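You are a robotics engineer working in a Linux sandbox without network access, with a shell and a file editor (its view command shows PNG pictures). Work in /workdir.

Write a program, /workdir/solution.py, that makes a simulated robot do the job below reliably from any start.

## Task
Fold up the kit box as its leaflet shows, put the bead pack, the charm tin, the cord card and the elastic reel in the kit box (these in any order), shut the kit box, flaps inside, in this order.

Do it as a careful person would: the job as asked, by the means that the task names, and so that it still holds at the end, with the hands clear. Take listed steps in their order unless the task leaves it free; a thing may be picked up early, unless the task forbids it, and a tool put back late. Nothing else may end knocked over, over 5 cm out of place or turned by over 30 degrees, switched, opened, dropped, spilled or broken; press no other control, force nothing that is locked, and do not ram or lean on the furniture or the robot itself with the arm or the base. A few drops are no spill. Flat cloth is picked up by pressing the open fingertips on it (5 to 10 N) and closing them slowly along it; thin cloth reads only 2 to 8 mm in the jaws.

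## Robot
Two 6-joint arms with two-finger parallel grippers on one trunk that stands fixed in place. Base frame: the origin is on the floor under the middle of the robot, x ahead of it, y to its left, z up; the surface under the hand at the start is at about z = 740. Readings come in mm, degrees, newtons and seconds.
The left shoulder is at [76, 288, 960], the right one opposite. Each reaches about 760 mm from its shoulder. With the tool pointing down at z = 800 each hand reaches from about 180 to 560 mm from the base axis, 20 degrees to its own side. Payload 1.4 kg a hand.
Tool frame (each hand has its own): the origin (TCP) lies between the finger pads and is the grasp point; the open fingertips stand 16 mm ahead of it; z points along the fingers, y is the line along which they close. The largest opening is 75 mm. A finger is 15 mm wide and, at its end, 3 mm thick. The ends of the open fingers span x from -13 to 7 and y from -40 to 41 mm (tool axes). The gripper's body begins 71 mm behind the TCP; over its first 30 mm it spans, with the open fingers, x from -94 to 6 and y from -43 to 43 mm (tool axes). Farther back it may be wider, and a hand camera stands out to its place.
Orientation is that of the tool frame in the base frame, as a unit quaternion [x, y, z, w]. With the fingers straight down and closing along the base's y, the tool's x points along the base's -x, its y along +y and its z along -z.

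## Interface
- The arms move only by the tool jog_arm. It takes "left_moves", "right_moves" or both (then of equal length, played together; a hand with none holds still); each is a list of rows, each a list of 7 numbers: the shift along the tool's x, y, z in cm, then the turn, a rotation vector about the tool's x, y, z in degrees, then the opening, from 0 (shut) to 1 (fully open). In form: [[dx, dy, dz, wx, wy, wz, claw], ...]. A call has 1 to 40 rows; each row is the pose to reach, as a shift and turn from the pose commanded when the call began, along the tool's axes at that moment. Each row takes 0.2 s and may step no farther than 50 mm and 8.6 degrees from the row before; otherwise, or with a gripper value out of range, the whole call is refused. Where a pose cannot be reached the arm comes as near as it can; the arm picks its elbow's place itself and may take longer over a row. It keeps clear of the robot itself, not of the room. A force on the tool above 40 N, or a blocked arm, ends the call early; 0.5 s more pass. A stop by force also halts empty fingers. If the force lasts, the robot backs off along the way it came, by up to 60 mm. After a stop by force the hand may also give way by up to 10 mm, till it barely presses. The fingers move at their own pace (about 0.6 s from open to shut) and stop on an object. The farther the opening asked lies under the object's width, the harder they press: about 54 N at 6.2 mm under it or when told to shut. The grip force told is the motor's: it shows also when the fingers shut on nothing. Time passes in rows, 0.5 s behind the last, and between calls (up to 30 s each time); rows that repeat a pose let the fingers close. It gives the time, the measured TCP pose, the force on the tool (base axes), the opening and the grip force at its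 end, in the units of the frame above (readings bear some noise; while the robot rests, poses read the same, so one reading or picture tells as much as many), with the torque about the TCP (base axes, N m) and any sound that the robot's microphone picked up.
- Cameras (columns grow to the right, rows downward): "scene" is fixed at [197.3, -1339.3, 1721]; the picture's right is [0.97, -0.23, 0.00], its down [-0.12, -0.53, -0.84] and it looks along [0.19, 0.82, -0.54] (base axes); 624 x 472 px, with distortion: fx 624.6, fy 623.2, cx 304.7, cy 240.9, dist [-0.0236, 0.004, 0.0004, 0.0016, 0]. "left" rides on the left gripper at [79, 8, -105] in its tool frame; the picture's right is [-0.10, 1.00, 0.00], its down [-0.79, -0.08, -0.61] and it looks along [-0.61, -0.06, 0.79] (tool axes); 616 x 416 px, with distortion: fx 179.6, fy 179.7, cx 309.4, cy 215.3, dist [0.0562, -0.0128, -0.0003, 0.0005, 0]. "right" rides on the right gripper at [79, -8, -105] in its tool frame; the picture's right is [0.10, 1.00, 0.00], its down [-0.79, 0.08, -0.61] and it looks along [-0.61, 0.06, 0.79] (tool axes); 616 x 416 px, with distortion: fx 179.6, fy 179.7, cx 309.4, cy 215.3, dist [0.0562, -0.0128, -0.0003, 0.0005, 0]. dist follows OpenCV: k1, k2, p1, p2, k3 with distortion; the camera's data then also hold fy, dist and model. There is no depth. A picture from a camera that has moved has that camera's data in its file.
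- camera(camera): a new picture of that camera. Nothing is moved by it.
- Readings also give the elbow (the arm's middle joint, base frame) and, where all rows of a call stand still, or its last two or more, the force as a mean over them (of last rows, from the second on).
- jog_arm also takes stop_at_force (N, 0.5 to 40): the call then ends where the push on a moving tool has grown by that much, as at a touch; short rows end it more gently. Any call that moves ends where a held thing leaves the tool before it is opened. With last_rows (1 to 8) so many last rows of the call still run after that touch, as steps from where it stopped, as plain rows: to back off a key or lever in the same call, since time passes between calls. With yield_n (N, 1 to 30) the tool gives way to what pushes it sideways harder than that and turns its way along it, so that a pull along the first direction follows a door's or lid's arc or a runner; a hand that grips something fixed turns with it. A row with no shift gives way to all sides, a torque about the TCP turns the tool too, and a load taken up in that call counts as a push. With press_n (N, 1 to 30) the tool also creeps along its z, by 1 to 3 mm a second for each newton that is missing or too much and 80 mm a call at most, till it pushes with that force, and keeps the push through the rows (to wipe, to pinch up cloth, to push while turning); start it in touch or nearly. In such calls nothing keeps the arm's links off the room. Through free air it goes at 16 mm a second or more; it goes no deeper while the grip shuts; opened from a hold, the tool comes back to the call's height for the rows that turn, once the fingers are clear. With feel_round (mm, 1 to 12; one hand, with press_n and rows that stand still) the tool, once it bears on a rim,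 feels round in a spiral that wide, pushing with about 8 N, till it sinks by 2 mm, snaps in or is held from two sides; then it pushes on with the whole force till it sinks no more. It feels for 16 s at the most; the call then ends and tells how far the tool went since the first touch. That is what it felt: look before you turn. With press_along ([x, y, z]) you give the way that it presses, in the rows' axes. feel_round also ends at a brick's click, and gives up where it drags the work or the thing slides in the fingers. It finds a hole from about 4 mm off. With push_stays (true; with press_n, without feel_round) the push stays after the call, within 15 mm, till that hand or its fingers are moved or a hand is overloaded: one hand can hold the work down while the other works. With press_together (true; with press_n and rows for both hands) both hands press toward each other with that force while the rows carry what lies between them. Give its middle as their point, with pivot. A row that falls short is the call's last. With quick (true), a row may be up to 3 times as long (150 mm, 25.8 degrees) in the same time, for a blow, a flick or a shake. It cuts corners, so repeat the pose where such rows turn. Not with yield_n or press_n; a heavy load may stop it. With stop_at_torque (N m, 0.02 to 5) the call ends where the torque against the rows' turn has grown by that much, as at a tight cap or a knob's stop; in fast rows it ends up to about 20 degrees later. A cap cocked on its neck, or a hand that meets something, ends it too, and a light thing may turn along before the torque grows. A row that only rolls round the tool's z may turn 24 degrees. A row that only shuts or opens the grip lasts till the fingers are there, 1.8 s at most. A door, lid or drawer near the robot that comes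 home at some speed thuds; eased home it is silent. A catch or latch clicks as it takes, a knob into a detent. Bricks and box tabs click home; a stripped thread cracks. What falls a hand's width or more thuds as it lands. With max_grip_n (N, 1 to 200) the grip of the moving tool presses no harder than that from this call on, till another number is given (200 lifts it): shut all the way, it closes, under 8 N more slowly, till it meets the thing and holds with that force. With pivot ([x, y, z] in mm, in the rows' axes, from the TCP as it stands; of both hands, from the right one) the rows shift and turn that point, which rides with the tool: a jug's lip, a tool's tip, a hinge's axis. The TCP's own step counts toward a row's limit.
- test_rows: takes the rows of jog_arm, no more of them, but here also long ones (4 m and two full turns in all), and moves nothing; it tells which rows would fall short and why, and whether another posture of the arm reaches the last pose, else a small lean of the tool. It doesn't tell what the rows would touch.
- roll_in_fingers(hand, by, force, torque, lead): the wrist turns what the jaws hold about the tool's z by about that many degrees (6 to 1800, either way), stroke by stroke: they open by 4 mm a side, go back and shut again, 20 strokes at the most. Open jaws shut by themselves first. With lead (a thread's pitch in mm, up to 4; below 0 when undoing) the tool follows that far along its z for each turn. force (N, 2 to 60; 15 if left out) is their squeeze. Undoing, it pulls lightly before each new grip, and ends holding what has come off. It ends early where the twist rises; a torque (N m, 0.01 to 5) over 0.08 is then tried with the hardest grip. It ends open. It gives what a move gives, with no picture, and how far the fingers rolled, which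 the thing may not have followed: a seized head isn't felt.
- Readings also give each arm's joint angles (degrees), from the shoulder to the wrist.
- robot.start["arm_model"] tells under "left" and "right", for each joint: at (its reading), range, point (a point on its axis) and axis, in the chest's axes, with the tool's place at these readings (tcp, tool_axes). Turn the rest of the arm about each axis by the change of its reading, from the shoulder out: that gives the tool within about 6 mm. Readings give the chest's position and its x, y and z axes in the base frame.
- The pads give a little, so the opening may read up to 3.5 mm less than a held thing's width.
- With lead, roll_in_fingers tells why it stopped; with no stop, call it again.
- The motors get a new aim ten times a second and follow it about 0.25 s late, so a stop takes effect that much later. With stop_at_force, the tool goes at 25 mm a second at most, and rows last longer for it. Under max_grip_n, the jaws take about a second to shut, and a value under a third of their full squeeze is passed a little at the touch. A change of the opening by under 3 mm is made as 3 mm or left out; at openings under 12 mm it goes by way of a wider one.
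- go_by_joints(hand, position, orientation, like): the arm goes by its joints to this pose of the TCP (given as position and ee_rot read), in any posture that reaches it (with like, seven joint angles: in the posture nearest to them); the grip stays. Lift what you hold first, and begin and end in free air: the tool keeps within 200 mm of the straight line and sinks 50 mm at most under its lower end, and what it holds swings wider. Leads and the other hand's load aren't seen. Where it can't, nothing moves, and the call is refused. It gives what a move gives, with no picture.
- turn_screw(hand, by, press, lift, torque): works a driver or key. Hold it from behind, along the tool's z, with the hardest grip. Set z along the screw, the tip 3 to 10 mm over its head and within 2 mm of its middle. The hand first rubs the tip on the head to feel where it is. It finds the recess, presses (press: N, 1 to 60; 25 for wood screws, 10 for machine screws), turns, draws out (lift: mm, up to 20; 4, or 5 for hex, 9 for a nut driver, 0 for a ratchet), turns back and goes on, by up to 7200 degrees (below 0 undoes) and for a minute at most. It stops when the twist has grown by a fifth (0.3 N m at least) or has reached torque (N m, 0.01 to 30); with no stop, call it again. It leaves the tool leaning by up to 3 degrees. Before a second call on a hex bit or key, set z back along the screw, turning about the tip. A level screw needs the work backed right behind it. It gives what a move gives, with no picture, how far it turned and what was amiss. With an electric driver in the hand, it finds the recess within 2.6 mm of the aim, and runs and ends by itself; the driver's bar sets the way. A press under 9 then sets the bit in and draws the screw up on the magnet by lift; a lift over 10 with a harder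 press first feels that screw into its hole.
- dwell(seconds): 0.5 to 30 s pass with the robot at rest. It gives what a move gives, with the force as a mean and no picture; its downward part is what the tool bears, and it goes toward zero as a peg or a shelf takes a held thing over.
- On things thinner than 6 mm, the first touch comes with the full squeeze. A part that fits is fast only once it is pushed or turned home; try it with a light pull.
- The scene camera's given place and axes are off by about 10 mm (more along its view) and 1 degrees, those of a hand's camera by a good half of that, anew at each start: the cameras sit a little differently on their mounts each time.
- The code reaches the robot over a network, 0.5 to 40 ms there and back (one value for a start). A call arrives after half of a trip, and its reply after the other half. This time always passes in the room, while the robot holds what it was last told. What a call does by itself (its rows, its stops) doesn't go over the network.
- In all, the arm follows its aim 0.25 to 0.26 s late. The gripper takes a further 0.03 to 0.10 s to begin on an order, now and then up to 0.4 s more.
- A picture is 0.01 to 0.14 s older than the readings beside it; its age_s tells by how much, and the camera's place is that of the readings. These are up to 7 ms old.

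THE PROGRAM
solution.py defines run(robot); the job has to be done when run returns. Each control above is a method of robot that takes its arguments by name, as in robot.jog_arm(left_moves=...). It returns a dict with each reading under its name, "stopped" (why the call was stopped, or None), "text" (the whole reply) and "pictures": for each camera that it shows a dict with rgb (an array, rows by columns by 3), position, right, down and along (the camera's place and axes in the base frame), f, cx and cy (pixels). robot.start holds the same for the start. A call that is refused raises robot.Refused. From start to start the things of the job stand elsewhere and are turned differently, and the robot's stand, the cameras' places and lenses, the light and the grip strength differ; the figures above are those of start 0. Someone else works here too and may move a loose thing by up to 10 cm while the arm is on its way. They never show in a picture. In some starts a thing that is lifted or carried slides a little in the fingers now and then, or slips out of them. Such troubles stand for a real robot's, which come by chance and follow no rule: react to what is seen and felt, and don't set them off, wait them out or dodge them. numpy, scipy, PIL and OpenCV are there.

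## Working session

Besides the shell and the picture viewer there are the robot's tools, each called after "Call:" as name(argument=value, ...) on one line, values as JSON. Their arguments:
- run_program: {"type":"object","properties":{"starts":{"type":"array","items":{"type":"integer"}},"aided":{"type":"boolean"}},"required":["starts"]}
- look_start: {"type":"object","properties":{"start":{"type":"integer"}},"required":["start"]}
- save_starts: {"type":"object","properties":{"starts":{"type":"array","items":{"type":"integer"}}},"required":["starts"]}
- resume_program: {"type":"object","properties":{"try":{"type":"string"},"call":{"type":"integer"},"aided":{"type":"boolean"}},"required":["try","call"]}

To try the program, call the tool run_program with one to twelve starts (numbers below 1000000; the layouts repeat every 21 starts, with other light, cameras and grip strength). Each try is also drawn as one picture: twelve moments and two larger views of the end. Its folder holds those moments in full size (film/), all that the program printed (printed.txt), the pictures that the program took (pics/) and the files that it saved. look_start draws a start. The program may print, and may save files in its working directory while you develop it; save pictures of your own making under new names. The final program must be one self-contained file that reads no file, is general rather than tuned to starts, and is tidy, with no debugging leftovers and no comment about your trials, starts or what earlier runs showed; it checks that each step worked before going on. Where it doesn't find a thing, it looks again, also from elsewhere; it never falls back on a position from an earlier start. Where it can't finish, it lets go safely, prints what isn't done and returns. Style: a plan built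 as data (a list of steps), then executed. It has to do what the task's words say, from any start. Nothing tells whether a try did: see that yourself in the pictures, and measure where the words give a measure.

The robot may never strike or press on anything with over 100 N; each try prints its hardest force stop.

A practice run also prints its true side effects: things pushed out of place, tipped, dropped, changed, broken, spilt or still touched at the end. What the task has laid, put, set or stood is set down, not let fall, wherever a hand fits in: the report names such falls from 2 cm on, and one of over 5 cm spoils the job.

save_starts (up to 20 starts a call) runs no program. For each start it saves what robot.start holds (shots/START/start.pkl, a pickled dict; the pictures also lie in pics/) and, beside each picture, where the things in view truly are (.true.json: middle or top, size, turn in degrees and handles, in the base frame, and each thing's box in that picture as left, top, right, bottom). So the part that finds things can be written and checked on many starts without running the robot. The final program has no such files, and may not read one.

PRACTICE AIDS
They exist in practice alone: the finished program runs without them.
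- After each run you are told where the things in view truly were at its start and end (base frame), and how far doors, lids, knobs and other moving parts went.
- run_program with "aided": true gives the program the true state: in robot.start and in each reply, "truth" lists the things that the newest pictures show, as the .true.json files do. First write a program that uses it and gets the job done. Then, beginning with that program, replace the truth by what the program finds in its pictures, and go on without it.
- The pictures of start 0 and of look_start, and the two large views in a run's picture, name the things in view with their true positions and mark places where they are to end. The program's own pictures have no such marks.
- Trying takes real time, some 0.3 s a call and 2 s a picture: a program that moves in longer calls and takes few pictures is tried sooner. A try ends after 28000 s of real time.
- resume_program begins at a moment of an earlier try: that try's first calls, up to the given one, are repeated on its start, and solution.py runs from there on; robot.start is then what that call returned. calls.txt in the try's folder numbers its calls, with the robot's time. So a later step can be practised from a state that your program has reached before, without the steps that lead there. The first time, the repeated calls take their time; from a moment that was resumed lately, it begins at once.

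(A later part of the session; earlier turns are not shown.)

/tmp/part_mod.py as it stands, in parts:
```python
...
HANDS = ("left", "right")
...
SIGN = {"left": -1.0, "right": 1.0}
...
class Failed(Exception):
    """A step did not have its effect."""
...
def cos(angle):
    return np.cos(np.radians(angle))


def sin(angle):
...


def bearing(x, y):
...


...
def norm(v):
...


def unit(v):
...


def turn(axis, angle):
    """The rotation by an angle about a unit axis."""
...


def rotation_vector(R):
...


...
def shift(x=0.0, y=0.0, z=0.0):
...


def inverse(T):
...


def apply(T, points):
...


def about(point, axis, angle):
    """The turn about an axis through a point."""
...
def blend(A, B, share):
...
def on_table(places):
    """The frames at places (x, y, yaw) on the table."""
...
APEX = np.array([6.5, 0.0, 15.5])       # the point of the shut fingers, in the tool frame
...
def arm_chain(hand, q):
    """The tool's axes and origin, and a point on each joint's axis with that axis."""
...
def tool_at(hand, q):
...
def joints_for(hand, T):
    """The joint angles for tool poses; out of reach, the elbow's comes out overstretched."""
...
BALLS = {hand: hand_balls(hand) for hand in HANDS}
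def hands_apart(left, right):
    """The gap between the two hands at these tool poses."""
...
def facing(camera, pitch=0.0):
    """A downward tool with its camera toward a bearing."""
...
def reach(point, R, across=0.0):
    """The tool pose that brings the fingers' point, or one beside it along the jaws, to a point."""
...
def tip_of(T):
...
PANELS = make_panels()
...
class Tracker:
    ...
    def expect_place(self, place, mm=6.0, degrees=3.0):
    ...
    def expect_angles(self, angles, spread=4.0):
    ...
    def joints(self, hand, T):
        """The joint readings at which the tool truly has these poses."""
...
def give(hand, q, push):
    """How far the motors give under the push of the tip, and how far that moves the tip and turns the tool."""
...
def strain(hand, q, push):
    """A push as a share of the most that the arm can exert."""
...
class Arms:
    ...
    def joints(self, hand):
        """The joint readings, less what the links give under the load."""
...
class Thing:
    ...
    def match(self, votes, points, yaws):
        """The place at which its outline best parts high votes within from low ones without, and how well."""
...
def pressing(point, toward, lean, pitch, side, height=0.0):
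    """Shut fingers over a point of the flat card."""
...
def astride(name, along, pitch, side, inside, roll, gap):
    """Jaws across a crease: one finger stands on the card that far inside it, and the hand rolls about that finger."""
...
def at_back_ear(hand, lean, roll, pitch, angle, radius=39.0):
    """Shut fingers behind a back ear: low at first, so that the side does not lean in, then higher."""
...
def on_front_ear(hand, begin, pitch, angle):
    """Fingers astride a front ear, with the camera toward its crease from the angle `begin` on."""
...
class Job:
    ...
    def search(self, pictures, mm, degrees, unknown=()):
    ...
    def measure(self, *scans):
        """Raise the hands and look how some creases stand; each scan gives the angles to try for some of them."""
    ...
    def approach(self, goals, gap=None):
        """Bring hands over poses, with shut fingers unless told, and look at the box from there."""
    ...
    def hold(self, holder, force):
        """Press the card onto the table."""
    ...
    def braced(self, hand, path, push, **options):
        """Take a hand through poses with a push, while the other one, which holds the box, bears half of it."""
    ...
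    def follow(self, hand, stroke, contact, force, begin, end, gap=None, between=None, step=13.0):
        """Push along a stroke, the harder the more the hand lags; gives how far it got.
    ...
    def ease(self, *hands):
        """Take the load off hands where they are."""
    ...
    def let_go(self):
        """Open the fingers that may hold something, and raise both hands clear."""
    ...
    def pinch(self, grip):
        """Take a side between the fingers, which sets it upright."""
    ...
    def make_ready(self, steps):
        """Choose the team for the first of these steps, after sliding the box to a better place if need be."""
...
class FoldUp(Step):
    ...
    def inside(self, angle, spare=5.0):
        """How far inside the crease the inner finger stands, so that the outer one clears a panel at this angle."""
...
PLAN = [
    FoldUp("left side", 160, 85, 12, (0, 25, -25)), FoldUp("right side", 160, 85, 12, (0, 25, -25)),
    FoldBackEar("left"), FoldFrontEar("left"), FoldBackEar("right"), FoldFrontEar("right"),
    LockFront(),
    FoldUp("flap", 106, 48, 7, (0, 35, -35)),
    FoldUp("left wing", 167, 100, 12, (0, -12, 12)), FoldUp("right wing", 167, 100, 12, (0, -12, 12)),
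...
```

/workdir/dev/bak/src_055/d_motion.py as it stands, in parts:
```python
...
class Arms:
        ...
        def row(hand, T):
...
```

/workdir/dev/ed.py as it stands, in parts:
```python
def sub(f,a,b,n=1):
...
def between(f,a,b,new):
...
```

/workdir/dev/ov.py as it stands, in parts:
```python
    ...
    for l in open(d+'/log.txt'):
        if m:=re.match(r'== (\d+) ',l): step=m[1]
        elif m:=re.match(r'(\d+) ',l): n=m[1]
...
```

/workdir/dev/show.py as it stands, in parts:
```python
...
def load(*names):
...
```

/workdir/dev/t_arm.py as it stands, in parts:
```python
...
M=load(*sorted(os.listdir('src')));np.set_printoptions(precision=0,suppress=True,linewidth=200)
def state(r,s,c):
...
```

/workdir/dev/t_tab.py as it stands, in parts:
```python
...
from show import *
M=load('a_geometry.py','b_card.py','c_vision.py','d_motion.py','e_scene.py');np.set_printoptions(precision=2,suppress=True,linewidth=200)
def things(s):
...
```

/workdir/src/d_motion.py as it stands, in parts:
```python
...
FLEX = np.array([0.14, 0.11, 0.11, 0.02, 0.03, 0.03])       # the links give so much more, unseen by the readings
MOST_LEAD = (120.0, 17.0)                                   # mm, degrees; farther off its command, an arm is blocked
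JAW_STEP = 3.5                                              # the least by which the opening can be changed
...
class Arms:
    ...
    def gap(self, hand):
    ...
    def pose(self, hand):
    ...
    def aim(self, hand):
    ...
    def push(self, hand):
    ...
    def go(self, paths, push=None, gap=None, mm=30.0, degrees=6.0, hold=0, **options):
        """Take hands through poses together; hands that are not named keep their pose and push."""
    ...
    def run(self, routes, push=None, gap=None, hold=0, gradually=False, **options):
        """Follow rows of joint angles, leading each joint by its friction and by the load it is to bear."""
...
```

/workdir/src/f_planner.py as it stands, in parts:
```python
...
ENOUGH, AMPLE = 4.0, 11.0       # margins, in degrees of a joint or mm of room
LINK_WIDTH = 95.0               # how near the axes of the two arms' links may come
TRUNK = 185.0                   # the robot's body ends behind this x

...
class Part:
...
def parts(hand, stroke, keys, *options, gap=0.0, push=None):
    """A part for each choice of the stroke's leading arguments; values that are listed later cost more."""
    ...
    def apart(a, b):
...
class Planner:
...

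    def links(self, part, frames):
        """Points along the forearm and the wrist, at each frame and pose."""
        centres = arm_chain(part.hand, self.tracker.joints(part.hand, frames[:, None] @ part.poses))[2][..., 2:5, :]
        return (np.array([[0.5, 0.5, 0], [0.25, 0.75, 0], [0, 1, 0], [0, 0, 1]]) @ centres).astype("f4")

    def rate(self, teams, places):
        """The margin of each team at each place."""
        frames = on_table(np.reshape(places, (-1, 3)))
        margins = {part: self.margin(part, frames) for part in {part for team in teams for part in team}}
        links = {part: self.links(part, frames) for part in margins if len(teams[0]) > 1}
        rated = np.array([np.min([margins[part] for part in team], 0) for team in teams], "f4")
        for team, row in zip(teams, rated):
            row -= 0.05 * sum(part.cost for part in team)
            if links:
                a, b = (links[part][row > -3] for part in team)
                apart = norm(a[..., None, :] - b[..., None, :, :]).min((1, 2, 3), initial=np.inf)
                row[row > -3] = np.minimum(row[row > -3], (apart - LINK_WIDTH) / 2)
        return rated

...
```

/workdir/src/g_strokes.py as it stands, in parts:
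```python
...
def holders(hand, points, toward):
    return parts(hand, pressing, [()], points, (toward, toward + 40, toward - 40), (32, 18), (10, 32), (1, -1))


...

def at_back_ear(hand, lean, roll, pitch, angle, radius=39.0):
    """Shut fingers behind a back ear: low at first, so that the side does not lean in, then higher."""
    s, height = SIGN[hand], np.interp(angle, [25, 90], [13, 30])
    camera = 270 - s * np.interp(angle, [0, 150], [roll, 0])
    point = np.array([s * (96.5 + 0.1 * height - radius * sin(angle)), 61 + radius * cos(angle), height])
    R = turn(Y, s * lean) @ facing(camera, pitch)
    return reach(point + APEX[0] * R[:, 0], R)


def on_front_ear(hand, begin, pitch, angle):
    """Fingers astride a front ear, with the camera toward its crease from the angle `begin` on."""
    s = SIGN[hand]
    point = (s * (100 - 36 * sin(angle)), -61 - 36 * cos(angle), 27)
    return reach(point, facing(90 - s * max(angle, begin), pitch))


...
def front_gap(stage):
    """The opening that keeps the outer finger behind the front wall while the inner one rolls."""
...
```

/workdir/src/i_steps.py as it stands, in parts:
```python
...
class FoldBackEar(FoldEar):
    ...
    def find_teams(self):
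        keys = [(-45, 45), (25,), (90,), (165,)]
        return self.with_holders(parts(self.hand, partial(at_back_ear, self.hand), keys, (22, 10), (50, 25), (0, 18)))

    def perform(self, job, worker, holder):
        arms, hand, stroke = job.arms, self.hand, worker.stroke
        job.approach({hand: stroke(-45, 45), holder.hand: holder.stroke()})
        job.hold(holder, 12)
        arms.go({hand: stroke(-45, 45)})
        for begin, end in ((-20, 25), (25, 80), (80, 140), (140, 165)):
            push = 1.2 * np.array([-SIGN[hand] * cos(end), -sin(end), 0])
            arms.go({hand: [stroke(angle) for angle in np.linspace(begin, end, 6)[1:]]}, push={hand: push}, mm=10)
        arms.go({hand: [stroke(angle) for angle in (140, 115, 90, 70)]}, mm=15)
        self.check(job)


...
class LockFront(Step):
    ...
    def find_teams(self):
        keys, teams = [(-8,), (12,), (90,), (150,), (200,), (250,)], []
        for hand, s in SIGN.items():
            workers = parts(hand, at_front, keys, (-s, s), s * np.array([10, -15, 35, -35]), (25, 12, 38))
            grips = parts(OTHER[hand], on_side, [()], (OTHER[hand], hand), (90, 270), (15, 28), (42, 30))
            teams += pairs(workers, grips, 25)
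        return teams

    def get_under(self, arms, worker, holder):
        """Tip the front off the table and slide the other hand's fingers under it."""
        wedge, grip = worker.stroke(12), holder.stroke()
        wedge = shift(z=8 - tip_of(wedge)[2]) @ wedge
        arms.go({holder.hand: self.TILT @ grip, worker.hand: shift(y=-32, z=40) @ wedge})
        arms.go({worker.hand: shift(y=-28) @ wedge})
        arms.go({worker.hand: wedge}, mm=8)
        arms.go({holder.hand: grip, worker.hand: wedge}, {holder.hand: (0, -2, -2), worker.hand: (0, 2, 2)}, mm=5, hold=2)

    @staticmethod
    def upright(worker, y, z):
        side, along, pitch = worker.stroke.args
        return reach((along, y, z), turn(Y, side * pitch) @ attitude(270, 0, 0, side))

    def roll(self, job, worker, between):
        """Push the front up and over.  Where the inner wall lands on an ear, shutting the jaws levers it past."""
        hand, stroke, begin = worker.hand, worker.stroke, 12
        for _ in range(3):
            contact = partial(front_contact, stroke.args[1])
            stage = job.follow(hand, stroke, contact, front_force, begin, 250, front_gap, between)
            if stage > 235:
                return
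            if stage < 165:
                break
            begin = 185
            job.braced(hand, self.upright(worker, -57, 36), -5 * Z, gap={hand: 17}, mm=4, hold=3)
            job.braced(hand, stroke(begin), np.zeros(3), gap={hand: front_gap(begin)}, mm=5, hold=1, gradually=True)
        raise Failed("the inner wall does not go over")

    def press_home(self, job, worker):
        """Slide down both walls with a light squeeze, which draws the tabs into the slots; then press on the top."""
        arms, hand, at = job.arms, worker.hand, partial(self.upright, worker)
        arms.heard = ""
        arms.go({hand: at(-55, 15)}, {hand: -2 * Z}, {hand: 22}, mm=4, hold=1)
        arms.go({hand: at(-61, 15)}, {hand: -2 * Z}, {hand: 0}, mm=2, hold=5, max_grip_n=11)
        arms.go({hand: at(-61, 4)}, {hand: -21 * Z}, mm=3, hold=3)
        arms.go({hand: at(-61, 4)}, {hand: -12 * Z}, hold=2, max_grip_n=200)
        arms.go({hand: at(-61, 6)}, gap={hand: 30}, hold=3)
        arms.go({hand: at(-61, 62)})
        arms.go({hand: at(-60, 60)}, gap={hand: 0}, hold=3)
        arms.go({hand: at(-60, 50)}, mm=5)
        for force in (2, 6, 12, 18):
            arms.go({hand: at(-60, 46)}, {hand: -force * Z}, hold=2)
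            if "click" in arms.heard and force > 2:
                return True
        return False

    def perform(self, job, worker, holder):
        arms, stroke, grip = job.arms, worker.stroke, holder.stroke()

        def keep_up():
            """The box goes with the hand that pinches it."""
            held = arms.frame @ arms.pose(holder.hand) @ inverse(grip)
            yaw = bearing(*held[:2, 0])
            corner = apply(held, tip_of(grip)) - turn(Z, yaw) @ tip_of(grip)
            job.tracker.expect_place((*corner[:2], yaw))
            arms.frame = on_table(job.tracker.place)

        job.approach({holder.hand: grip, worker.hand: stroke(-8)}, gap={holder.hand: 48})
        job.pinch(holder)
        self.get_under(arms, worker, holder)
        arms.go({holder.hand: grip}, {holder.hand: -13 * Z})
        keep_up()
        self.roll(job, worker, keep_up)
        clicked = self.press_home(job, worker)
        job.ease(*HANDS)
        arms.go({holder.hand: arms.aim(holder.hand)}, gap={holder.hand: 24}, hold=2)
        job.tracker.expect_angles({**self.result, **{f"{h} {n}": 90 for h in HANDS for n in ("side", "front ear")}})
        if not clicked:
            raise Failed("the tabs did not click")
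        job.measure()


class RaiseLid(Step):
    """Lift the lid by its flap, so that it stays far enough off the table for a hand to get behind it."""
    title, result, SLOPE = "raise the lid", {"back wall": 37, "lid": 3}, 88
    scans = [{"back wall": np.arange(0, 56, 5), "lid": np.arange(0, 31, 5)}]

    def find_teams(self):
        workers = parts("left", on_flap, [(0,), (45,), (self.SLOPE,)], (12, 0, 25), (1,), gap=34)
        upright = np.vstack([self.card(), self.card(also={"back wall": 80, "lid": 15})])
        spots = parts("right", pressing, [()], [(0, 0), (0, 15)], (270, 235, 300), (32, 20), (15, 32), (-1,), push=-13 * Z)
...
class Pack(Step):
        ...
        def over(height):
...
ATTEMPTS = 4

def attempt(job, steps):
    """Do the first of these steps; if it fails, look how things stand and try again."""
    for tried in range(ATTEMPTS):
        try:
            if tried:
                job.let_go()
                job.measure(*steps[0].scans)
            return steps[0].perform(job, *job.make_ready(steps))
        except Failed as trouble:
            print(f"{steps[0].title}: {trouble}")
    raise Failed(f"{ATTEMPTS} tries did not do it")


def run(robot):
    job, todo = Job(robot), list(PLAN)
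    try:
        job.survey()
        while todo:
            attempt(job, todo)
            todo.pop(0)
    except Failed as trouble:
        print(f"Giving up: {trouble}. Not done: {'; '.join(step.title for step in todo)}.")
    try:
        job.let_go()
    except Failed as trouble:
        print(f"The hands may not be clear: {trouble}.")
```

Call:
run_program(starts=[0])

```text
start 0: the program ran to its end; ended at 21 s after 500 calls; force stops 0; side effects: none; picture: runs/070_start0/film.png
truly, at the start (base frame, mm): kit box middle [427.0, 132.0, 741.0], turned -103.0 degrees; bead pack middle [616.0, -187.0, 754.0], turned 91.0 degrees; kit box inside top [428.0, 132.0, 743.0], turned -103.0 degrees; charm tin middle [546.0, -188.0, 754.0], turned 91.0 degrees; cord card middle [471.0, -190.0, 754.0], turned 91.0 degrees; elastic reel middle [396.0, -191.0, 754.0], turned 91.0 degrees; kit box right front ear middle [315.0, 37.0, 741.0], turned to -0.0 degrees (shut 90.0, open 0.0); kit box front wall middle [343.0, 151.0, 741.0], turned to -0.0 degrees (shut 90.0, open 0.0); kit box wall top middle [319.0, 157.0, 741.0], turned to -0.0 degrees (shut 90.0, open 0.0); kit box inner wall middle [295.0, 162.0, 741.0], turned to 0.0 degrees (shut 90.0, open 0.0); kit box right side middle [401.0, 17.0, 741.0], turned to 0.0 degrees (shut 90.0, open 0.0); kit box right back ear middle [484.0, -1.0, 741.0], turned to 0.0 degrees (shut 90.0, open 0.0); kit box back wall middle [510.0, 114.0, 741.0], turned to -0.0 degrees (shut 90.0, open 0.0); kit box left front ear middle [367.0, 267.0, 741.0], turned to -0.0 degrees (shut 90.0, open 0.0); kit box left side middle [453.0, 248.0, 741.0], turned to 0.0 degrees (shut 90.0, open 0.0); kit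 box left back ear middle [536.0, 229.0, 741.0], turned to 0.0 degrees (shut 90.0, open 0.0)
truly, at the end (base frame, mm): kit box middle [427.0, 132.0, 741.0], turned -103.0 degrees; bead pack middle [616.0, -187.0, 754.0], turned 91.0 degrees; kit box inside top [428.0, 132.0, 743.0], turned -103.0 degrees; charm tin middle [546.0, -188.0, 754.0], turned 91.0 degrees; cord card middle [471.0, -190.0, 754.0], turned 91.0 degrees; elastic reel middle [396.0, -191.0, 754.0], turned 91.0 degrees; kit box right front ear middle [315.0, 37.0, 741.0], turned to -0.0 degrees (shut 90.0, open 0.0); kit box front wall middle [343.0, 151.0, 741.0], turned to -0.0 degrees (shut 90.0, open 0.0); kit box wall top middle [319.0, 157.0, 741.0], turned to -0.0 degrees (shut 90.0, open 0.0); kit box inner wall middle [295.0, 162.0, 741.0], turned to 0.0 degrees (shut 90.0, open 0.0); kit box right side middle [401.0, 17.0, 741.0], turned to 0.0 degrees (shut 90.0, open 0.0); kit box right back ear middle [484.0, -1.0, 741.0], turned to 0.0 degrees (shut 90.0, open 0.0); kit box back wall middle [510.0, 114.0, 741.0], turned to -0.0 degrees (shut 90.0, open 0.0); kit box left front ear middle [367.0, 267.0, 741.0], turned to -0.0 degrees (shut 90.0, open 0.0); kit box left side middle [453.0, 248.0, 741.0], turned to 0.0 degrees (shut 90.0, open 0.0); kit box left back ear middle [536.0, 229.0, 741.0], turned to 0.0 degrees (shut 90.0, open 0.0)
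truly, parts that move: kit box right front ear turns from 90 (shut) to 0 (open) degrees: -0 at the start, -0 to -0 on the way, -0 at the end; kit box front wall turns from 90 (shut) to 0 (open) degrees: -0 at the start, -0 to -0 on the way, -0 at the end; kit box wall top turns from 90 (shut) to 0 (open) degrees: -0 at the start, -0 to -0 on the way, -0 at the end; kit box inner wall turns from 90 (shut) to 0 (open) degrees: 0 at the start, 0 to 0 on the way, 0 at the end; kit box right side turns from 90 (shut) to 0 (open) degrees: 0 at the start, 0 to 0 on the way, 0 at the end; kit box right back ear turns from 90 (shut) to 0 (open) degrees: 0 at the start, 0 to 0 on the way, 0 at the end; kit box back wall turns from 90 (shut) to 0 (open) degrees: -0 at the start, -0 to -0 on the way, -0 at the end; kit box left front ear turns from 90 (shut) to 0 (open) degrees: -0 at the start, -0 to -0 on the way, -0 at the end
```

```bash
cd /workdir && cat > dev/t_arm2.py <<'E'
import sys;sys.path.insert(0,'dev')
from t_arm import *
import re,collections
D=pickle.load(open('runs/070_start0/out.pkl','rb'))
print(collections.Counter(re.sub(r'[-\d.]+','#',t)[:170] for q,d,t in D).most_common(6))
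meet=np.array([bool(re.search(r'row 3: the arm would meet the other',t)) for q,d,t in D]);d=np.array([x[1] for x in D])
for a in range(70,200,10): k=(d>=a)&(d<a+10);print(a,k.sum(),meet[k].sum())
E
python3 dev/t_arm2.py
```

```text
[('every row is in reach', 333), ('left hand would fall short: row # (row #: the arm would meet the other arm; short by # mm and # degrees; another posture of the arm reaches the last pose)\nright hand woul', 99), ('right hand would fall short: row # (row #: the arm would meet the other arm; short by # mm and # degrees; no clear posture reaches the last pose from here; it does with t', 19), ('left hand would fall short: row # (row #: the arm would meet the other arm; short by # mm and # degrees; another posture of the arm reaches the last pose)', 17), ('right hand would fall short: row # (row #: the arm would meet the other arm; short by # mm and # degrees; another posture of the arm reaches the last pose)', 8), ("left hand would fall short: row # (row #: the arm would meet the robot's body; short by # mm and # degrees; no clear posture reaches the last pose from here; it does with", 6)]
70 15 14
80 17 15
90 20 16
100 22 18
110 28 21
120 22 12
130 48 14
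140 48 11
150 58 10
160 55 6
170 56 7
180 52 5
190 59 6
```

```bash
cd /workdir && cat >> dev/t_arm2.py <<'E'
def body(h,q):
    R,o,c,ax=M.arm_chain(h,q)
    f=M.unit(c[3]-c[2]);off=np.cross(f,ax[2]);f2=M.cos(13.76)*f+M.sin(13.76)*off;corner=c[3]-245*(M.cos(13.76)*f-M.sin(13.76)*off)
    P=[c[1]+t*(c[2]-c[1]) for t in(.4,.6,.8,1)]+[corner+t*(c[3]-corner) for t in(0,.2,.4,.6,.8,1)]+[c[3]+t*(c[4]-c[3]) for t in(.5,1)]
    g=[0,0,0,1,2,2,3,3,3,4,5,5]
    B=M.BALLS[h];return np.vstack([P,B[:,:3]@R.T+o]),np.r_[g,[6]*9,[7]*3,[6]*3],np.r_[np.zeros(12),B[:,3]]
X=[]
for q,_,t in D:
    best=np.full((8,8),1e9)
    for s in(1,.75,.5,.25):
        (a,ga,ra),(b,gb,rb)=(body(h,M.joints_for(h,M.blend(M.tool_at(h,(M.PARK+q[h])/2),M.tool_at(h,q[h]),s))) for h in M.HANDS)
        dd=M.norm(a[:,None]-b)-ra[:,None]-rb
        np.minimum.at(best,(ga[:,None].repeat(len(gb),1),gb[None].repeat(len(ga),0)),dd)
    X.append(best)
X=np.array(X);ok=np.array(['reach'==t[-5:] for q,d,t in D]);use=ok|meet
from scipy.optimize import minimize
def m(r): return (X-r[:,None]-r[None]).reshape(len(X),-1).min(1)
def loss(r): return np.logaddexp(0,np.where(meet,1,-1)*m(r)/5)[use].clip(0,6).sum()
r=minimize(loss,np.array([45,50,45,40,45,45,5,5.]),method='Powell').x;print(r,loss(r));v=m(r)
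for a in range(-40,80,10): k=(v>=a)&(v<a+10)&use;print(a,k.sum(),meet[k].sum())
j=state(69,3,207);F=M.on_table(j.tracker.place)
L=F@M.pressing((-35,0),180,32,10,1,45);R=F@M.shift(z=78)@M.on_front_ear('right',10,10,-5)
(a,ga,ra),(b,gb,rb)=(body(h,j.tracker.joints(h,T)) for h,T in(('left',L),('right',R)));dd=M.norm(a[:,None]-b)-ra[:,None]-rb-r[ga][:,None]-r[gb];print(dd.min(),np.unravel_index(dd.argmin(),dd.shape))
E
python3 dev/t_arm2.py | tail -15; sed -i 's/corner=c\[3\]-245\*(M.cos(13.76)\*f-M.sin/corner=c[3]-245*(M.cos(13.76)*f+M.sin/' dev/t_arm2.py; python3 dev/t_arm2.py | tail -14
```

```text
190 59 6
[-580.   81.   45.   59.   31.   69.   -4.   -5.] 191.80892989903938
-40 13 13
-30 19 17
-20 42 38
-10 46 26
0 46 13
10 57 6
20 75 8
30 71 3
40 39 0
50 19 0
60 19 0
70 3 0
-14.858865258205753 (np.int64(3), np.int64(10))
[-125.   80.    2.   33.   50.   68.   -2.   -4.] 197.01617320602045
-40 9 9
-30 26 24
-20 41 33
-10 46 26
0 47 19
10 73 8
20 75 5
30 62 3
40 32 0
50 19 0
60 18 0
70 4 0
-13.569974490318629 (np.int64(3), np.int64(10))
```

```bash
cd /workdir && cat > dev/t_arm3.py <<'E'
import sys;sys.path.insert(0,'dev')
from t_arm import *
import re
from scipy.optimize import minimize
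D=pickle.load(open('runs/070_start0/out.pkl','rb'))
meet=np.array([bool(re.search(r'row 3: the arm would meet the other',t)) for q,d,t in D]);ok=np.array(['reach'==t[-5:] for q,d,t in D]);use=ok|meet
def body(h,q):
    R,o,c,ax=M.arm_chain(h,q)
    return np.array([c[2],(2*c[2]+c[3])/3,(c[2]+2*c[3])/3,c[3],c[4],o+R@(-44,0,-100),o+R@(80,0,-116)])
X=[]
for q,_,t in D:
    X.append(np.min([M.norm((p:=[body(h,M.joints_for(h,M.blend(M.tool_at(h,(M.PARK+q[h])/2),M.tool_at(h,q[h]),s))) for h in M.HANDS])[0][:,None]-p[1]) for s in (1,.75,.5,.25)],0))
X=np.array(X);X[:,5:,5:]=1e3
def m(r): return (X-r[:,None]-r[None]).reshape(len(X),-1).min(1)
def loss(r): return np.logaddexp(0,np.where(meet,1,-1)*m(r)/5)[use].clip(0,6).sum()
r=minimize(loss,np.array([70,55,55,55,60,45,25.]),method='Nelder-Mead',options=dict(maxiter=4000)).x;print(r,loss(r));v=m(r)
for a in range(-40,60,10): k=(v>=a)&(v<a+10)&use;print(a,k.sum(),meet[k].sum())
k=np.flatnonzero(meet&(v>12))
for i in k: print(int(v[i]),np.unravel_index((X[i]-r[:,None]-r).argmin(),(7,7)),re.findall(r'short by ([\d.]+)',D[i][2]),int(M.hands_apart(*(M.tool_at(h,D[i][0][h]) for h in M.HANDS))))
E
python3 dev/t_arm3.py | sed 's/np.int64//g'
```

```text
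[84. 34. 56. 53. 68. 62. 24.] 175.15303304230144
-40 15 13
-30 19 18
-20 45 39
-10 52 35
0 48 11
10 54 9
20 67 3
30 58 3
40 46 0
50 32 0
31 ((5), (4)) ['18.0', '23.0'] 67
12 ((4), (5)) ['22.0'] 39
22 ((6), (4)) ['23.0'] 48
19 ((5), (4)) ['47.0', '32.0'] 60
19 ((4), (0)) ['5.0'] 56
14 ((3), (4)) ['7.0'] 54
35 ((4), (5)) ['75.0'] 72
37 ((5), (4)) ['26.0', '12.0'] 62
15 ((4), (5)) ['33.0', '18.0'] 13
22 ((5), (4)) ['27.0'] 48
12 ((5), (4)) ['42.0'] 33
24 ((4), (5)) ['9.0', '6.0'] 54
```

```bash
cd /workdir && cat > dev/t_arm4.py <<'E'
import sys;sys.path.insert(0,'dev')
from t_arm import *
np.set_printoptions(precision=1)
def rep(h,q,F):
    F=F/max(M.strain(h,q,F),1);lead=M.give(h,q,F)[0];c=q+np.sign(lead)*M.FRICTION+(1+M.FLEX)*lead;r=q+M.FLEX*lead
    D=M.inverse(M.tool_at(h,r))@M.tool_at(h,c);print(h,q,F,lead,'%.0f %.1f'%(M.norm(D[:3,3]),M.norm(M.rotation_vector(D[:3,:3]))))
for s,c,a in ((5,104,(0,32,32,-1)),(7,106,(0,32,32,-1)),(7,135,(-40,32,32,-1))):
    j=state(69,s,c);F=M.on_table(j.tracker.place);T=F@M.pressing((35,0),*a);rep('right',j.tracker.joints('right',T),-12*M.Z)
import re,ast
for s in (1,3,5,6,7,9):
    i=0
    for l in open(f'runs/069_start{s}/log.txt'):
        if m:=re.match(r'== (\d+)',l): i=int(m[1])
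        if 'team@' in l and isinstance(st:=M.PLAN[i],M.FoldUp):
            c=int(re.search(r'@(\d+)',l)[1]);(h,a),=ast.literal_eval(l[l.index('['):l.rindex(']')+1]);h=dict(l='left',r='right')[h]
            j=state(69,s,c);F=M.on_table(j.tracker.place)
            print(s,st.name,end=' ');rep(h,j.tracker.joints(h,F@M.astride(*a,st.inside(0),-2,75)),F[:3,:3]@st.push)
E
python3 dev/t_arm4.py; sed -n '109,112p' runs/069_start5/calls.txt | cut -c1-400
```

```text
right [ 58.3  64.   69.9   2.2 106.4  70.9] [-0.  -0.  -9.7] [ 0.   4.3  2.7  9.4 -0.2 -1.7] 122 18.9
right [ 50.7  68.1  61.7   5.8 102.   59.8] [-0.  -0.  -9.9] [ 0.   4.5  2.8  9.3  0.2 -1.5] 125 18.9
right [ 50.8  71.2  54.7   9.6 103.8  62.1] [-0.  -0.  -9.7] [ 0.   4.5  2.8  9.3 -0.  -1.5] 126 18.9
1 left side left [ 20.5  53.7  76.4  41.5  88.7 -12.1] [ -1.6  -2.5 -21. ] [ 0.9  6.5  3.4 -0.5 -3.8  0.9] 86 11.3
1 right side left [51.  50.5 82.4 38.7 96.2 18.2] [  1.6   2.5 -21. ] [-0.9  6.4  3.4  0.2  2.5 -0.5] 85 12.3
3 left side left [ 30.4  34.7 113.7  12.6  73.4 -44.6] [  2.9   0.7 -21. ] [-0.6  5.4  2.8  2.9  4.3 -0.6] 83 13.6
3 right side right [42.8 55.2 76.9 31.4 91.6  5.7] [ -1.8   2.4 -21. ] [ 1.   6.9  3.6  2.5 -3.1  0.9] 105 15.3
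5 left side left [ -5.   35.  113.2  20.5  91.3  16.6] [  1.2  -2.8 -21. ] [ 0.7  4.9  2.5 -1.1 -1.7  0.7] 57 7.5
5 right side left [ 22.1  37.8 107.7  24.   94.5  12.8] [  0.4   3.  -21. ] [-0.8  5.4  3.1  1.   2.7 -0.7] 74 11.8
6 left side left [ -0.2  38.  108.   23.2  88.1   0.8] [  0.1  -3.  -21. ] [ 0.8  5.2  2.8 -0.3 -2.3  0.7] 64 9.1
6 right side left [30.5 52.  81.3 45.  95.3 30.8] [ -0.1   3.  -21. ] [-0.7  6.2  3.2 -1.9  3.7 -0.5] 75 9.5
7 left side left [-4.3 44.4 95.3 28.5 88.5  3.1] [  0.5  -3.  -21. ] [ 0.9  5.9  3.  -0.  -2.2  0.6] 75 10.2
7 right side left [22.7 57.  70.6 48.5 93.2 14.7] [  0.3   3.  -21. ] [-0.9  6.5  3.2 -2.4  3.3 -0.6] 80 9.1
9 left side right [ 47.6  47.8  89.8  21.1  87.1 -15.8] [  2.7  -1.3 -21. ] [-1.   6.7  3.6  4.4  2.5 -0.5] 108 16.8
9 right side right [28.4 43.9 97.  18.  98.5 24. ] [ -0.2   3.  -21. ] [ 0.9  6.3  3.4  4.2 -3.6  0.7] 102 16.2
9 flap left [ -1.7  40.5 101.9  23.3  88.6  -5.1] [ -0.2  -3.  -21. ] [ 0.9  5.8  3.3  2.2 -3.1  0.9] 85 13.7
9 left wing left [  3.9  25.3 128.8  22.9 106.5  90. ] [  3.   -0.2 -21. ] [ 0.   3.9  1.6 -2.9 -0.4  0.6] 35 3.5
9 right wing left [ 23.9  29.5 121.9  14.4  87.7  -9.7] [ -1.7  -2.5 -21. ] [ 0.7  4.8  3.   2.6 -3.2  0.9] 73 12.9
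109 163.2 s jog_arm
110 164.2 s jog_arm
111 165.8 s jog_arm
112 166.5 s go_by_joints
```

```bash
cd /workdir
cat > dev/t_oh.py <<'E'
import sys;sys.path.insert(0,'dev')
from t_arm import *
for lean,roll,pitch in [(22,50,0),(22,25,0),(10,25,18),(22,25,18),(22,50,18),(10,90,0),(10,70,0),(15,70,0),(18,50,0),(32,50,18),(32,25,18),(30,0,18),(25,0,0),(28,0,30)]:
    out=[]
    for a in (0,25,50,90,130,165):
        R=M.at_back_ear('left',lean,roll,pitch,a)[:3,:3];way=np.array([M.cos(a),-M.sin(a),0])
        E=np.array([(x,y,-1) for x in(0,-.93) for y in(-.23,.23)])@R.T
        out.append(np.degrees(np.arctan2(E@way,E[:,2])).max())
    print(lean,roll,pitch,np.array(out))
E
python3 dev/t_oh.py; for s in 3 6 9; do sed -n '/== 2/,/== 3/p;/== 4/,/== 5/p' runs/069_start$s/log.txt | grep -E "team|p16[56]" | grep -v hold | sed -E 's/ [LR]\([^)]*\)e\([^)]*\)F\([^)]*,-1?[0-9]\)$//; s/ [LR]\([^)]*\)e\([^)]*\)F\([^)]*,-1[0-2]\)//' | cut -c1-130; done | head -70
```

```text
22 50 0 [-14. -15. -13.   5.  25.  34.]
22 25 0 [-10. -11.  -9.   3.  25.  34.]
10 25 18 [10. 13. 15. 21. 28. 27.]
22 25 18 [-2.  2.  8. 23. 37. 38.]
22 50 18 [ 0.  2.  5. 24. 37. 38.]
10 90 0 [-10.  -7.  -2.   8.  17.  22.]
10 70 0 [-6. -7. -5.  6. 17. 22.]
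15 70 0 [-11. -12.  -8.   7.  20.  27.]
18 50 0 [-10. -11. -10.   5.  22.  30.]
32 50 18 [-10.  -8.  -1.  26.  44.  48.]
32 25 18 [-12.  -7.   1.  26.  45.  48.]
30 0 18 [-16.  -7.   4.  24.  43.  46.]
25 0 0 [-12. -11.  -8.   0.  27.  37.]
28 0 30 [-13.   2.  16.  37.  50.  48.]
   team@117 [('l', ['left', 22, 50, 0]), ('r', [[35, 0], 0, 32, 32, -1])] margin 10
125 p1657 L(-127,86,14)e(-2,-3,-1)
126 p1660 L(-76,96,14)e(1,4,-1)F(1,-1,0) lbe=38
127 p1660 L(-63,58,28)e(-4,-4,-1)F(0,-1,0) LS=79 lbe=106
128 p1660 L(-78,25,30)e(-4,1,0)F(-1,-1,0) LS=76 lbe=155
129 p1660 L(-94,15,29)e(-4,-2,-1)F(-1,0,0) LS=71 lbe=171
130 p1661 L(-60,68,26)e(0,0,0) lbe=91
   team@158 [('r', ['right', 22, 25, 18]), ('l', [[-35, 0], 180, 32, 10, 1])] margin 10
166 p1657 R(127,84,8)e(0,-3,-4)
167 p1660 R(81,88,10)e(3,-3,-2)F(-1,-1,0) rbe=33 RS=94
168 p1660 R(86,82,18)e(27,21,-8)F(0,-1,0)
169 p1660 R(101,43,23)e(27,18,-6)F(1,-1,0) rbe=35 box(1,-18,-1;-8;t0)
170 p1660 R(105,30,23)e(17,13,-5)F(1,0,0) rbe=16 RS=97 box(1,-18,-1;-8;t0)
171 p1661 R(96,53,8)e(36,-15,-15) rbe=24 RS=96 box(-2,-15,0;-6;t0)
   team@181 [('r', ['right', 22, 50, 0]), ('l', [[-35, 0], 180, 32, 10, 1])] margin 11
189 p1657 R(125,87,15)e(0,-1,-0)
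190 p1660 R(76,90,14)e(-1,-2,-1)F(-1,-1,0) rbe=40
191 p1660 R(60,65,23)e(2,3,-6)F(0,-1,0) rbe=99
192 p1660 R(79,25,27)e(5,0,-3)F(1,-1,0) rbe=163 RS=80
193 p1660 R(93,16,27)e(4,-1,-3)F(1,0,0) rbe=172 RS=72
194 p1661 R(61,67,25)e(2,-2,-1) rbe=98
   team@97 [('l', ['left', 22, 50, 18]), ('r', [[35, 0], 0, 32, 10, -1])] margin 11
105 p1657 L(-125,90,13)e(0,2,-0)
106 p1660 L(-79,88,9)e(-2,-3,-3)F(1,-1,0) LS=92 lbe=40
107 p1660 L(-66,70,27)e(-8,8,0)F(0,-1,0) lbe=93
108 p1660 L(-74,28,31)e(-1,3,2)F(-1,-1,0) lbe=156
109 p1660 L(-92,17,30)e(-3,0,2)F(-1,0,0) LS=79 lbe=170
110 p1661 L(-60,68,22)e(-1,-1,-2) lbe=99
   team@140 [('r', ['right', 22, 25, 18]), ('l', [[-35, 0], 180, 32, 10, 1])] margin 10
148 p1657 R(128,86,11)e(2,-2,-1)
149 p1660 R(80,90,12)e(1,-1,1)F(-1,-1,0) RS=91 rbe=29
150 p1660 R(80,80,18)e(22,18,-8)F(0,-1,0) RS=93 rbe=43 box(1,-3,-1;-1;t0)
151 p1660 R(78,36,34)e(4,11,6)F(1,-1,0) RS=87 rbe=156 box(0,-5,-1;-3;t0)
152 p1660 R(92,20,28)e(3,3,0)F(1,0,0) RS=72 rbe=172 box(0,-5,-1;-3;t0)
153 p1661 R(63,65,23)e(2,-3,-0) rbe=95 box(0,-5,-1;-3;t0)
   team@117 [('l', ['left', 22, 50, 0]), ('r', [[35, 0], 0, 32, 10, -1])] margin 11
125 p1657 L(-125,87,16)e(0,-2,1)
126 p1660 L(-75,90,16)e(2,-2,1)F(1,-1,0) LS=85 lbe=43
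127 p1660 L(-61,58,24)e(-3,-4,-5)F(0,-1,0) LS=82 lbe=109
128 p1660 L(-79,21,28)e(-5,-4,-3)F(-1,-1,0) LS=78 lbe=159
129 p1660 L(-95,15,27)e(-5,-2,-3)F(-1,0,0) LS=73 lbe=172
130 p1661 L(-60,66,25)e(-1,-2,-0) lbe=93
   team@148 [('r', ['right', 22, 50, 18]), ('l', [[-35, 0], 180, 32, 10, 1])] margin 11
155 p1657 R(125,90,12)e(1,1,-0)
156 p1660 R(77,89,9)e(0,-2,-4)F(-1,-1,0) RS=93 rbe=39
157 p1660 R(69,75,24)e(11,13,-2)F(0,-1,0) rbe=81
158 p1660 R(74,28,31)e(0,3,3)F(1,-1,0) RS=90 rbe=157
159 p1660 R(92,20,29)e(3,3,1)F(1,0,0) RS=75 rbe=172
160 p1661 R(58,69,23)e(-1,0,-1) rbe=98
```

```bash
cd /workdir && cat dev/ed.py && cat > /tmp/e.py <<'E'
import sys;sys.path.insert(0,'dev')
from ed import *
sub('d_motion.py','MOST_LEAD = (120.0, 17.0)','MOST_LEAD = (105.0, 15.0)')
sub('f_planner.py','LINK_WIDTH = 95.0               # how near the axes of the two arms\' links may come\n',
 'BULK = np.array([84, 50, 56, 56, 70, 62, 24], "f4")     # the robot keeps so much room round the points of `links`\n')
between('f_planner.py','    def links(self, part, frames):','    def rate(','''    def links(self, part, frames):
        """The elbow, points along the forearm, the wrist, the gripper and its camera, at each frame and pose.

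        They are taken where the arm is and where it is told to be in order to push.
        """
        q = self.tracker.joints(part.hand, frames[:, None] @ part.poses)
        lead = 0 if part.push is None else give(part.hand, q, (frames[:, :3, :3] @ part.push)[:, None])[0]
        R, origin, centres, _ = arm_chain(part.hand, np.stack([q, q + lead], 1))
        forearm = np.linspace((1, 0), (0, 1), 4) @ centres[..., 2:4, :]
        hand = origin[..., None, :] + np.array([(-44, 0, -100), (80, 0, -116)]) @ R.swapaxes(-1, -2)
        return np.concatenate([forearm, centres[..., 4:5, :], hand], -2).astype("f4")

''')
sub('f_planner.py','''                apart = norm(a[..., None, :] - b[..., None, :, :]).min((1, 2, 3), initial=np.inf)
                row[row > -3] = np.minimum(row[row > -3], (apart - LINK_WIDTH) / 2)
''','''                apart = norm(a[..., None, :] - b[..., None, :, :]) - BULK[:, None] - BULK
                apart[..., -2:, -2:] = np.inf
                row[row > -3] = np.minimum(row[row > -3], apart.min((1, 2, 3, 4), initial=np.inf) / 3)
''')
sub('g_strokes.py','''    return parts(hand, pressing, [()], points, (toward, toward + 40, toward - 40), (32, 18), (10, 32), (1, -1))''',
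'''    ways = (toward, toward + 40, toward - 40)
    return parts(hand, pressing, [()], points, ways, (32, 18), (10, 32), (1, -1), push=-9.5 * Z)''')
between('g_strokes.py','def at_back_ear(','def on_front_ear(','''def at_back_ear(hand, roll, pitch, angle, radius=39.0):
    """Shut fingers behind a back ear.

    At first they are low and lean away from its top edge: pushed high up, the side would lean in and jam the ear.
    """
    s, height = SIGN[hand], np.interp(angle, [25, 90], [13, 30])
    camera = 270 - s * np.interp(angle, [0, 150], [roll, 0])
    lean = np.interp(angle, [50, 140], [27 - 0.14 * roll + 0.6 * pitch, 15])
    point = np.array([s * (96.5 + 0.1 * height - radius * sin(angle)), 61 + radius * cos(angle), height])
    R = turn(Y, s * lean) @ facing(camera, pitch)
    return reach(point + APEX[0] * R[:, 0], R)


''')
sub('i_steps.py','keys, (22, 10), (50, 25), (0, 18)))','keys, (50, 25, 75, 0), (0, 18)))')
sub('i_steps.py','''        job.hold(holder, 12)
        arms.go({hand: stroke(-45, 45)})''','''        job.hold(holder, 11)
        arms.go({hand: stroke(-45, 45)})''')
sub('i_steps.py','''        job.hold(holder, 12)
        arms.go({hand: stroke(begin)})''','''        job.hold(holder, 11)
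        arms.go({hand: stroke(begin)})''')
sub('i_steps.py','(90, 270), (15, 28), (42, 30))','(90, 270), (15, 28), (42, 30), push=-9 * Z)')
between('i_steps.py','    def roll(self, job, worker, between):','class RaiseLid','''    @staticmethod
    def take_up(job, worker, wall, curl):
        """Raise a front that is curled already with the outer finger, while the inner one comes over its end."""
        hand, panel, stage = worker.hand, PANELS["front wall"], 90 + curl
        path = [about(panel.hinge, panel.axis, angle - 90) @ worker.stroke(stage) for angle in np.linspace(wall, 90, 6)]
        job.arms.go({hand: shift(z=30) @ path[0] @ shift(z=-60)}, gap={hand: front_gap(stage) + 16})
        job.arms.go({hand: [path[0] @ shift(z=-50), path[0]]}, mm=15)
        job.braced(hand, path, 3 * Y, gap={hand: front_gap(stage)}, mm=6, gradually=True)
        return stage

    def roll(self, job, worker, begin, between):
        """Push the front up and over.  Where the inner wall lands on an ear, shutting the jaws levers it past."""
        hand, stroke = worker.hand, worker.stroke
        for _ in range(3):
            contact = partial(front_contact, stroke.args[1])
            stage = job.follow(hand, stroke, contact, front_force, begin, 250, front_gap, between)
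            if stage > 235:
                return
            if stage < 165:
                break
            begin = 185
            job.braced(hand, self.upright(worker, -57, 36), -5 * Z, gap={hand: 17}, mm=4, hold=3)
            job.braced(hand, stroke(begin), np.zeros(3), gap={hand: front_gap(begin)}, mm=5, hold=1, gradually=True)
        raise Failed("the inner wall does not go over")

    def draw_in(self, arms, worker):
        """Squeeze the walls together low down, where the tabs do not jam on the floor.

        Sliding down them with a light grip then draws the tabs into their slots.
        """
        hand, at = worker.hand, partial(self.upright, worker)
        for force in (4, 8, 12):
            arms.go({hand: at(-53, 5)}, {hand: -force * Z}, {hand: 32}, mm=4, hold=2, max_grip_n=200)
            arms.go({hand: at(-61, 6)}, gap={hand: 0}, mm=2.5, hold=3, gradually=True)
            if arms.gap(hand) < 12:
                break
        else:
            raise Failed("the inner wall jams on the floor")
        arms.go({hand: at(-61, 6)}, gap={hand: 17}, hold=1)
        arms.go({hand: at(-61, 19)}, mm=6)
        arms.go({hand: at(-61, 19)}, gap={hand: 0}, hold=5, max_grip_n=11)
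        arms.go({hand: at(-61, 4)}, {hand: -21 * Z}, mm=3, hold=3)
        arms.go({hand: at(-61, 4)}, {hand: -12 * Z}, hold=2, max_grip_n=200)
        arms.go({hand: at(-61, 6)}, gap={hand: 30}, hold=3)
        arms.go({hand: at(-61, 62)})

    def press_home(self, arms, worker):
        """Press on the wall's top till the tabs click."""
        hand, at = worker.hand, partial(self.upright, worker)
        for y in (-60, -57, -63):
            arms.go({hand: at(y, 58)}, gap={hand: 0}, hold=3)
            arms.go({hand: at(y, 50)}, mm=5)
            for force in (2, 6, 12, 18):
                arms.go({hand: at(y, 46)}, {hand: -force * Z}, hold=2)
                if "click" in arms.heard and force > 2:
                    return

    def perform(self, job, worker, holder):
        arms, angles, grip = job.arms, job.tracker.angles, holder.stroke()
        wall, curl = angles["front wall"], angles["wall top"] + angles["inner wall"]

        def keep_up():
            """The box goes with the hand that pinches it."""
            held = arms.frame @ arms.pose(holder.hand) @ inverse(grip)
            yaw = bearing(*held[:2, 0])
            corner = apply(held, tip_of(grip)) - turn(Z, yaw) @ tip_of(grip)
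            job.tracker.expect_place((*corner[:2], yaw))
            arms.frame = on_table(job.tracker.place)

        if "click" not in arms.heard:
            job.approach({holder.hand: grip, worker.hand: worker.stroke(-8)}, gap={holder.hand: 48})
            job.pinch(holder)
            if curl < 35:
                self.get_under(arms, worker, holder)
            arms.go({holder.hand: grip}, {holder.hand: -13 * Z})
            keep_up()
            if wall + curl < 240:
                self.roll(job, worker, 12 if curl < 35 else self.take_up(job, worker, wall, curl), keep_up)
            else:
                arms.go({worker.hand: [self.upright(worker, -54, z) for z in (80, 30)]}, gap={worker.hand: 42}, mm=15)
            self.draw_in(arms, worker)
            self.press_home(arms, worker)
            job.ease(*HANDS)
            arms.go({holder.hand: arms.aim(holder.hand)}, gap={holder.hand: 24}, hold=2)
        job.tracker.expect_angles({**self.result, **{f"{h} {n}": 90 for h in HANDS for n in ("side", "front ear")}})
        if "click" not in arms.heard:
            raise Failed("the tabs did not click")
        job.measure()


''')
between('i_steps.py','def attempt(job, steps):','def run(robot)','''def attempt(job, steps):
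    """Do the first of these steps; if it fails, look how things stand and try again, in another way if there is one."""
    team = ()
    for tried in range(ATTEMPTS):
        try:
            if tried:
                job.let_go()
                job.measure(*steps[0].scans)
            team = job.make_ready(steps)
            return steps[0].perform(job, *team)
        except Failed as trouble:
            print(f"{steps[0].title}: {trouble}")
            for part in team:
                part.cost += 1.5
    raise Failed(f"{ATTEMPTS} tries did not do it")


''')
E
python3 /tmp/e.py && python3 dev/t_plan.py && (python3 dev/t_plan.py 0 1 2 3 4 5 6 7 8 9 > /tmp/p1.txt 2>&1 & python3 dev/t_plan.py 10 11 12 13 14 15 16 17 18 19 > /tmp/p2.txt 2>&1; wait; cat /tmp/p1.txt /tmp/p2.txt)
```

```text
def sub(f,a,b,n=1):
    s=open('/workdir/src/'+f).read(); assert s.count(a)>=1,(f,a); open('/workdir/src/'+f,'w').write(s.replace(a,b) if n==0 else s.replace(a,b,n))
def between(f,a,b,new):
    s=open('/workdir/src/'+f).read(); i=s.index(a); j=s.index(b,i); open('/workdir/src/'+f,'w').write(s[:i]+new+s[j:])
fold up the left side 36 [36] 0.0
fold up the right side 36 [36] 0.0
fold in the left back ear 336 [8, 44] 0.1
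fold in the left front ear 66 [3, 22] 0.0
fold in the right back ear 336 [8, 44] 0.1
fold in the right front ear 66 [3, 22] 0.0
raise and lock the front wall 212 [48, 32] 0.2
fold up the flap 36 [36] 0.0
fold up the left wing 36 [36] 0.0
fold up the right wing 36 [36] 0.0
raise the lid 38 [3, 14] 0.0
put the bead pack in the box 28 [28] 0.1
put the cord card in the box 28 [28] 0.1
put the charm tin in the box 14 [14] 0.4
put the elastic reel in the box 14 [14] 0.4
shut the box 9 [3, 3] 0.0
66 [array([349., 300., 888.]), array([ 349., -300.,  888.])]
0 ls10 >383,66,-89 rs10 lbe11 lfe10 rbe11 rfe11 >473,126,0 lfw11 f10 lw10 >488,66,68 rw11 >428,141,0 l6 bp9 cc7 ct10 er8 shut11 34s
1 ls6 rs6 >373,44,-94 lbe11 lfe10 rbe11 >373,44,-86 rfe10 >463,74,-4 lfw7 f10 lw10 >478,-15,63 rw11 >478,89,-11 **l3** bp10 cc9 ct10 >418,29,-11 er11 shut11 42s
2 ls10 rs5 lbe11 >382,76,-90 lfe9 rbe11 rfe10 >442,196,0 lfw10 f8 lw8 >487,61,66 rw11 >487,121,-8 **l3** bp10 cc9 ct10 er8 shut11 28s
3 ls10 >360,160,-53 rs7 lbe10 >405,130,-76 lfe10 rbe10 rfe10 >465,130,-1 lfw9 f10 lw10 >480,55,66 rw11 >435,85,-16 l6 bp11 cc10 ct11 er10 shut11 35s
4 ls11 >456,137,-46 >396,77,-76 rs10 lbe11 lfe10 rbe11 rfe10 >456,167,-8 lfw9 f6 lw6 >486,47,66 rw11 >366,137,6 l4 bp11 cc10 ct11 er10 shut11 37s
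5 ls11 >395,248,-106 rs10 lbe10 >395,143,-76 lfe10 rbe10 rfe10 >365,263,21 lfw9 f10 >500,203,73 lw9 rw9 >365,233,13 **l2** bp9 cc9 ct9 er9 shut10 33s
6 ls11 >401,245,-110 rs11 lbe11 >401,125,-80 lfe10 rbe11 rfe10 >371,275,16 lfw9 f9 >506,200,76 lw10 rw10 >386,185,1 l5 bp10 cc9 ct10 >386,155,-5 er10 shut11 31s
7 ls11 >437,246,-95 rs8 lbe8 >467,216,-65 lfe8 >437,156,-88 rbe10 rfe10 >527,141,-103 lfw5 >557,156,9 f9 >572,186,76 lw9 rw9 >467,186,1 **l2** bp9 cc8 >467,156,-5 ct9 er9 shut11 38s
8 ls9 rs4 >409,69,-87 lbe11 lfe10 rbe11 rfe10 >484,189,2 lfw8 f8 lw6 >484,69,70 rw11 >379,84,-4 l6 bp11 cc9 ct11 er9 shut11 32s
9 ls8 >434,13,-84 rs10 lbe11 lfe10 rbe11 rfe10 >419,13,-17 lfw8 f9 lw8 >479,-1,65 rw11 >434,88,-17 **l3** bp11 cc9 ct11 er9 shut11 35s
10 ls11 rs11 lbe11 lfe11 rbe10 >441,120,-127 rfe11 lfw10 >456,120,0 f10 >546,120,67 lw9 rw10 >426,105,-7 l6 bp11 cc10 ct11 er10 shut11 19s
11 ls10 >427,134,-53 >397,104,-76 rs9 lbe11 lfe10 rbe11 rfe10 >457,209,6 lfw10 f8 lw8 >502,89,73 rw11 >367,239,13 l4 bp9 >367,149,6 cc10 ct11 er10 shut11 46s
12 ls6 rs9 >401,131,-78 lbe11 lfe10 rbe10 rfe10 >476,161,-3 lfw8 f8 lw7 >491,116,71 rw11 >431,191,4 l5 bp10 >431,101,-10 cc10 ct10 er10 shut11 31s
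13 ls10 >400,41,-65 rs11 lbe11 lfe10 rbe8 >430,86,-133 rfe9 lfw10 >400,86,-13 f8 lw8 >475,-18,61 rw11 >385,11,-20 l5 bp11 cc11 ct11 er11 shut11 28s
14 >431,44,-32 ls5 >416,44,-84 rs10 lbe11 lfe10 rbe11 rfe10 >461,104,-2 lfw10 f10 lw9 >476,0,65 rw11 >416,59,-9 **l1** bp10 cc11 ct11 er10 shut11 39s
15 ls11 >408,110,-57 rs5 lbe10 lfe9 >438,110,-132 rbe11 rfe8 lfw10 >423,110,-5 f10 lw5 >468,20,62 rw11 >393,20,-20 l5 bp9 cc11 ct11 er11 shut11 37s
16 >330,244,-103 ls7 rs7 lbe11 >405,169,-73 lfe10 >390,169,-80 rbe10 rfe10 >375,274,16 lfw9 f7 >495,214,76 lw8 rw8 >405,214,9 **l2** bp9 cc9 ct9 er9 shut11 41s
17 ls4 >351,140,-70 rs8 lbe11 >396,140,-78 lfe10 rbe10 rfe10 >486,185,4 lfw8 f8 lw7 >486,65,71 rw11 >366,230,11 l4 bp9 cc8 ct5 er9 shut10 35s
18 ls11 rs6 lbe11 lfe10 rbe11 rfe10 >449,94,-3 lfw10 f10 lw11 >479,19,64 rw11 >434,34,-18 **l3** bp11 cc11 ct11 er10 shut11 25s
19 ls11 >406,42,-85 rs10 lbe11 lfe10 rbe11 rfe10 >481,147,4 lfw10 f10 lw9 >496,72,71 rw11 >421,87,-3 **l2** bp11 cc11 ct11 er10 shut11 33s
```

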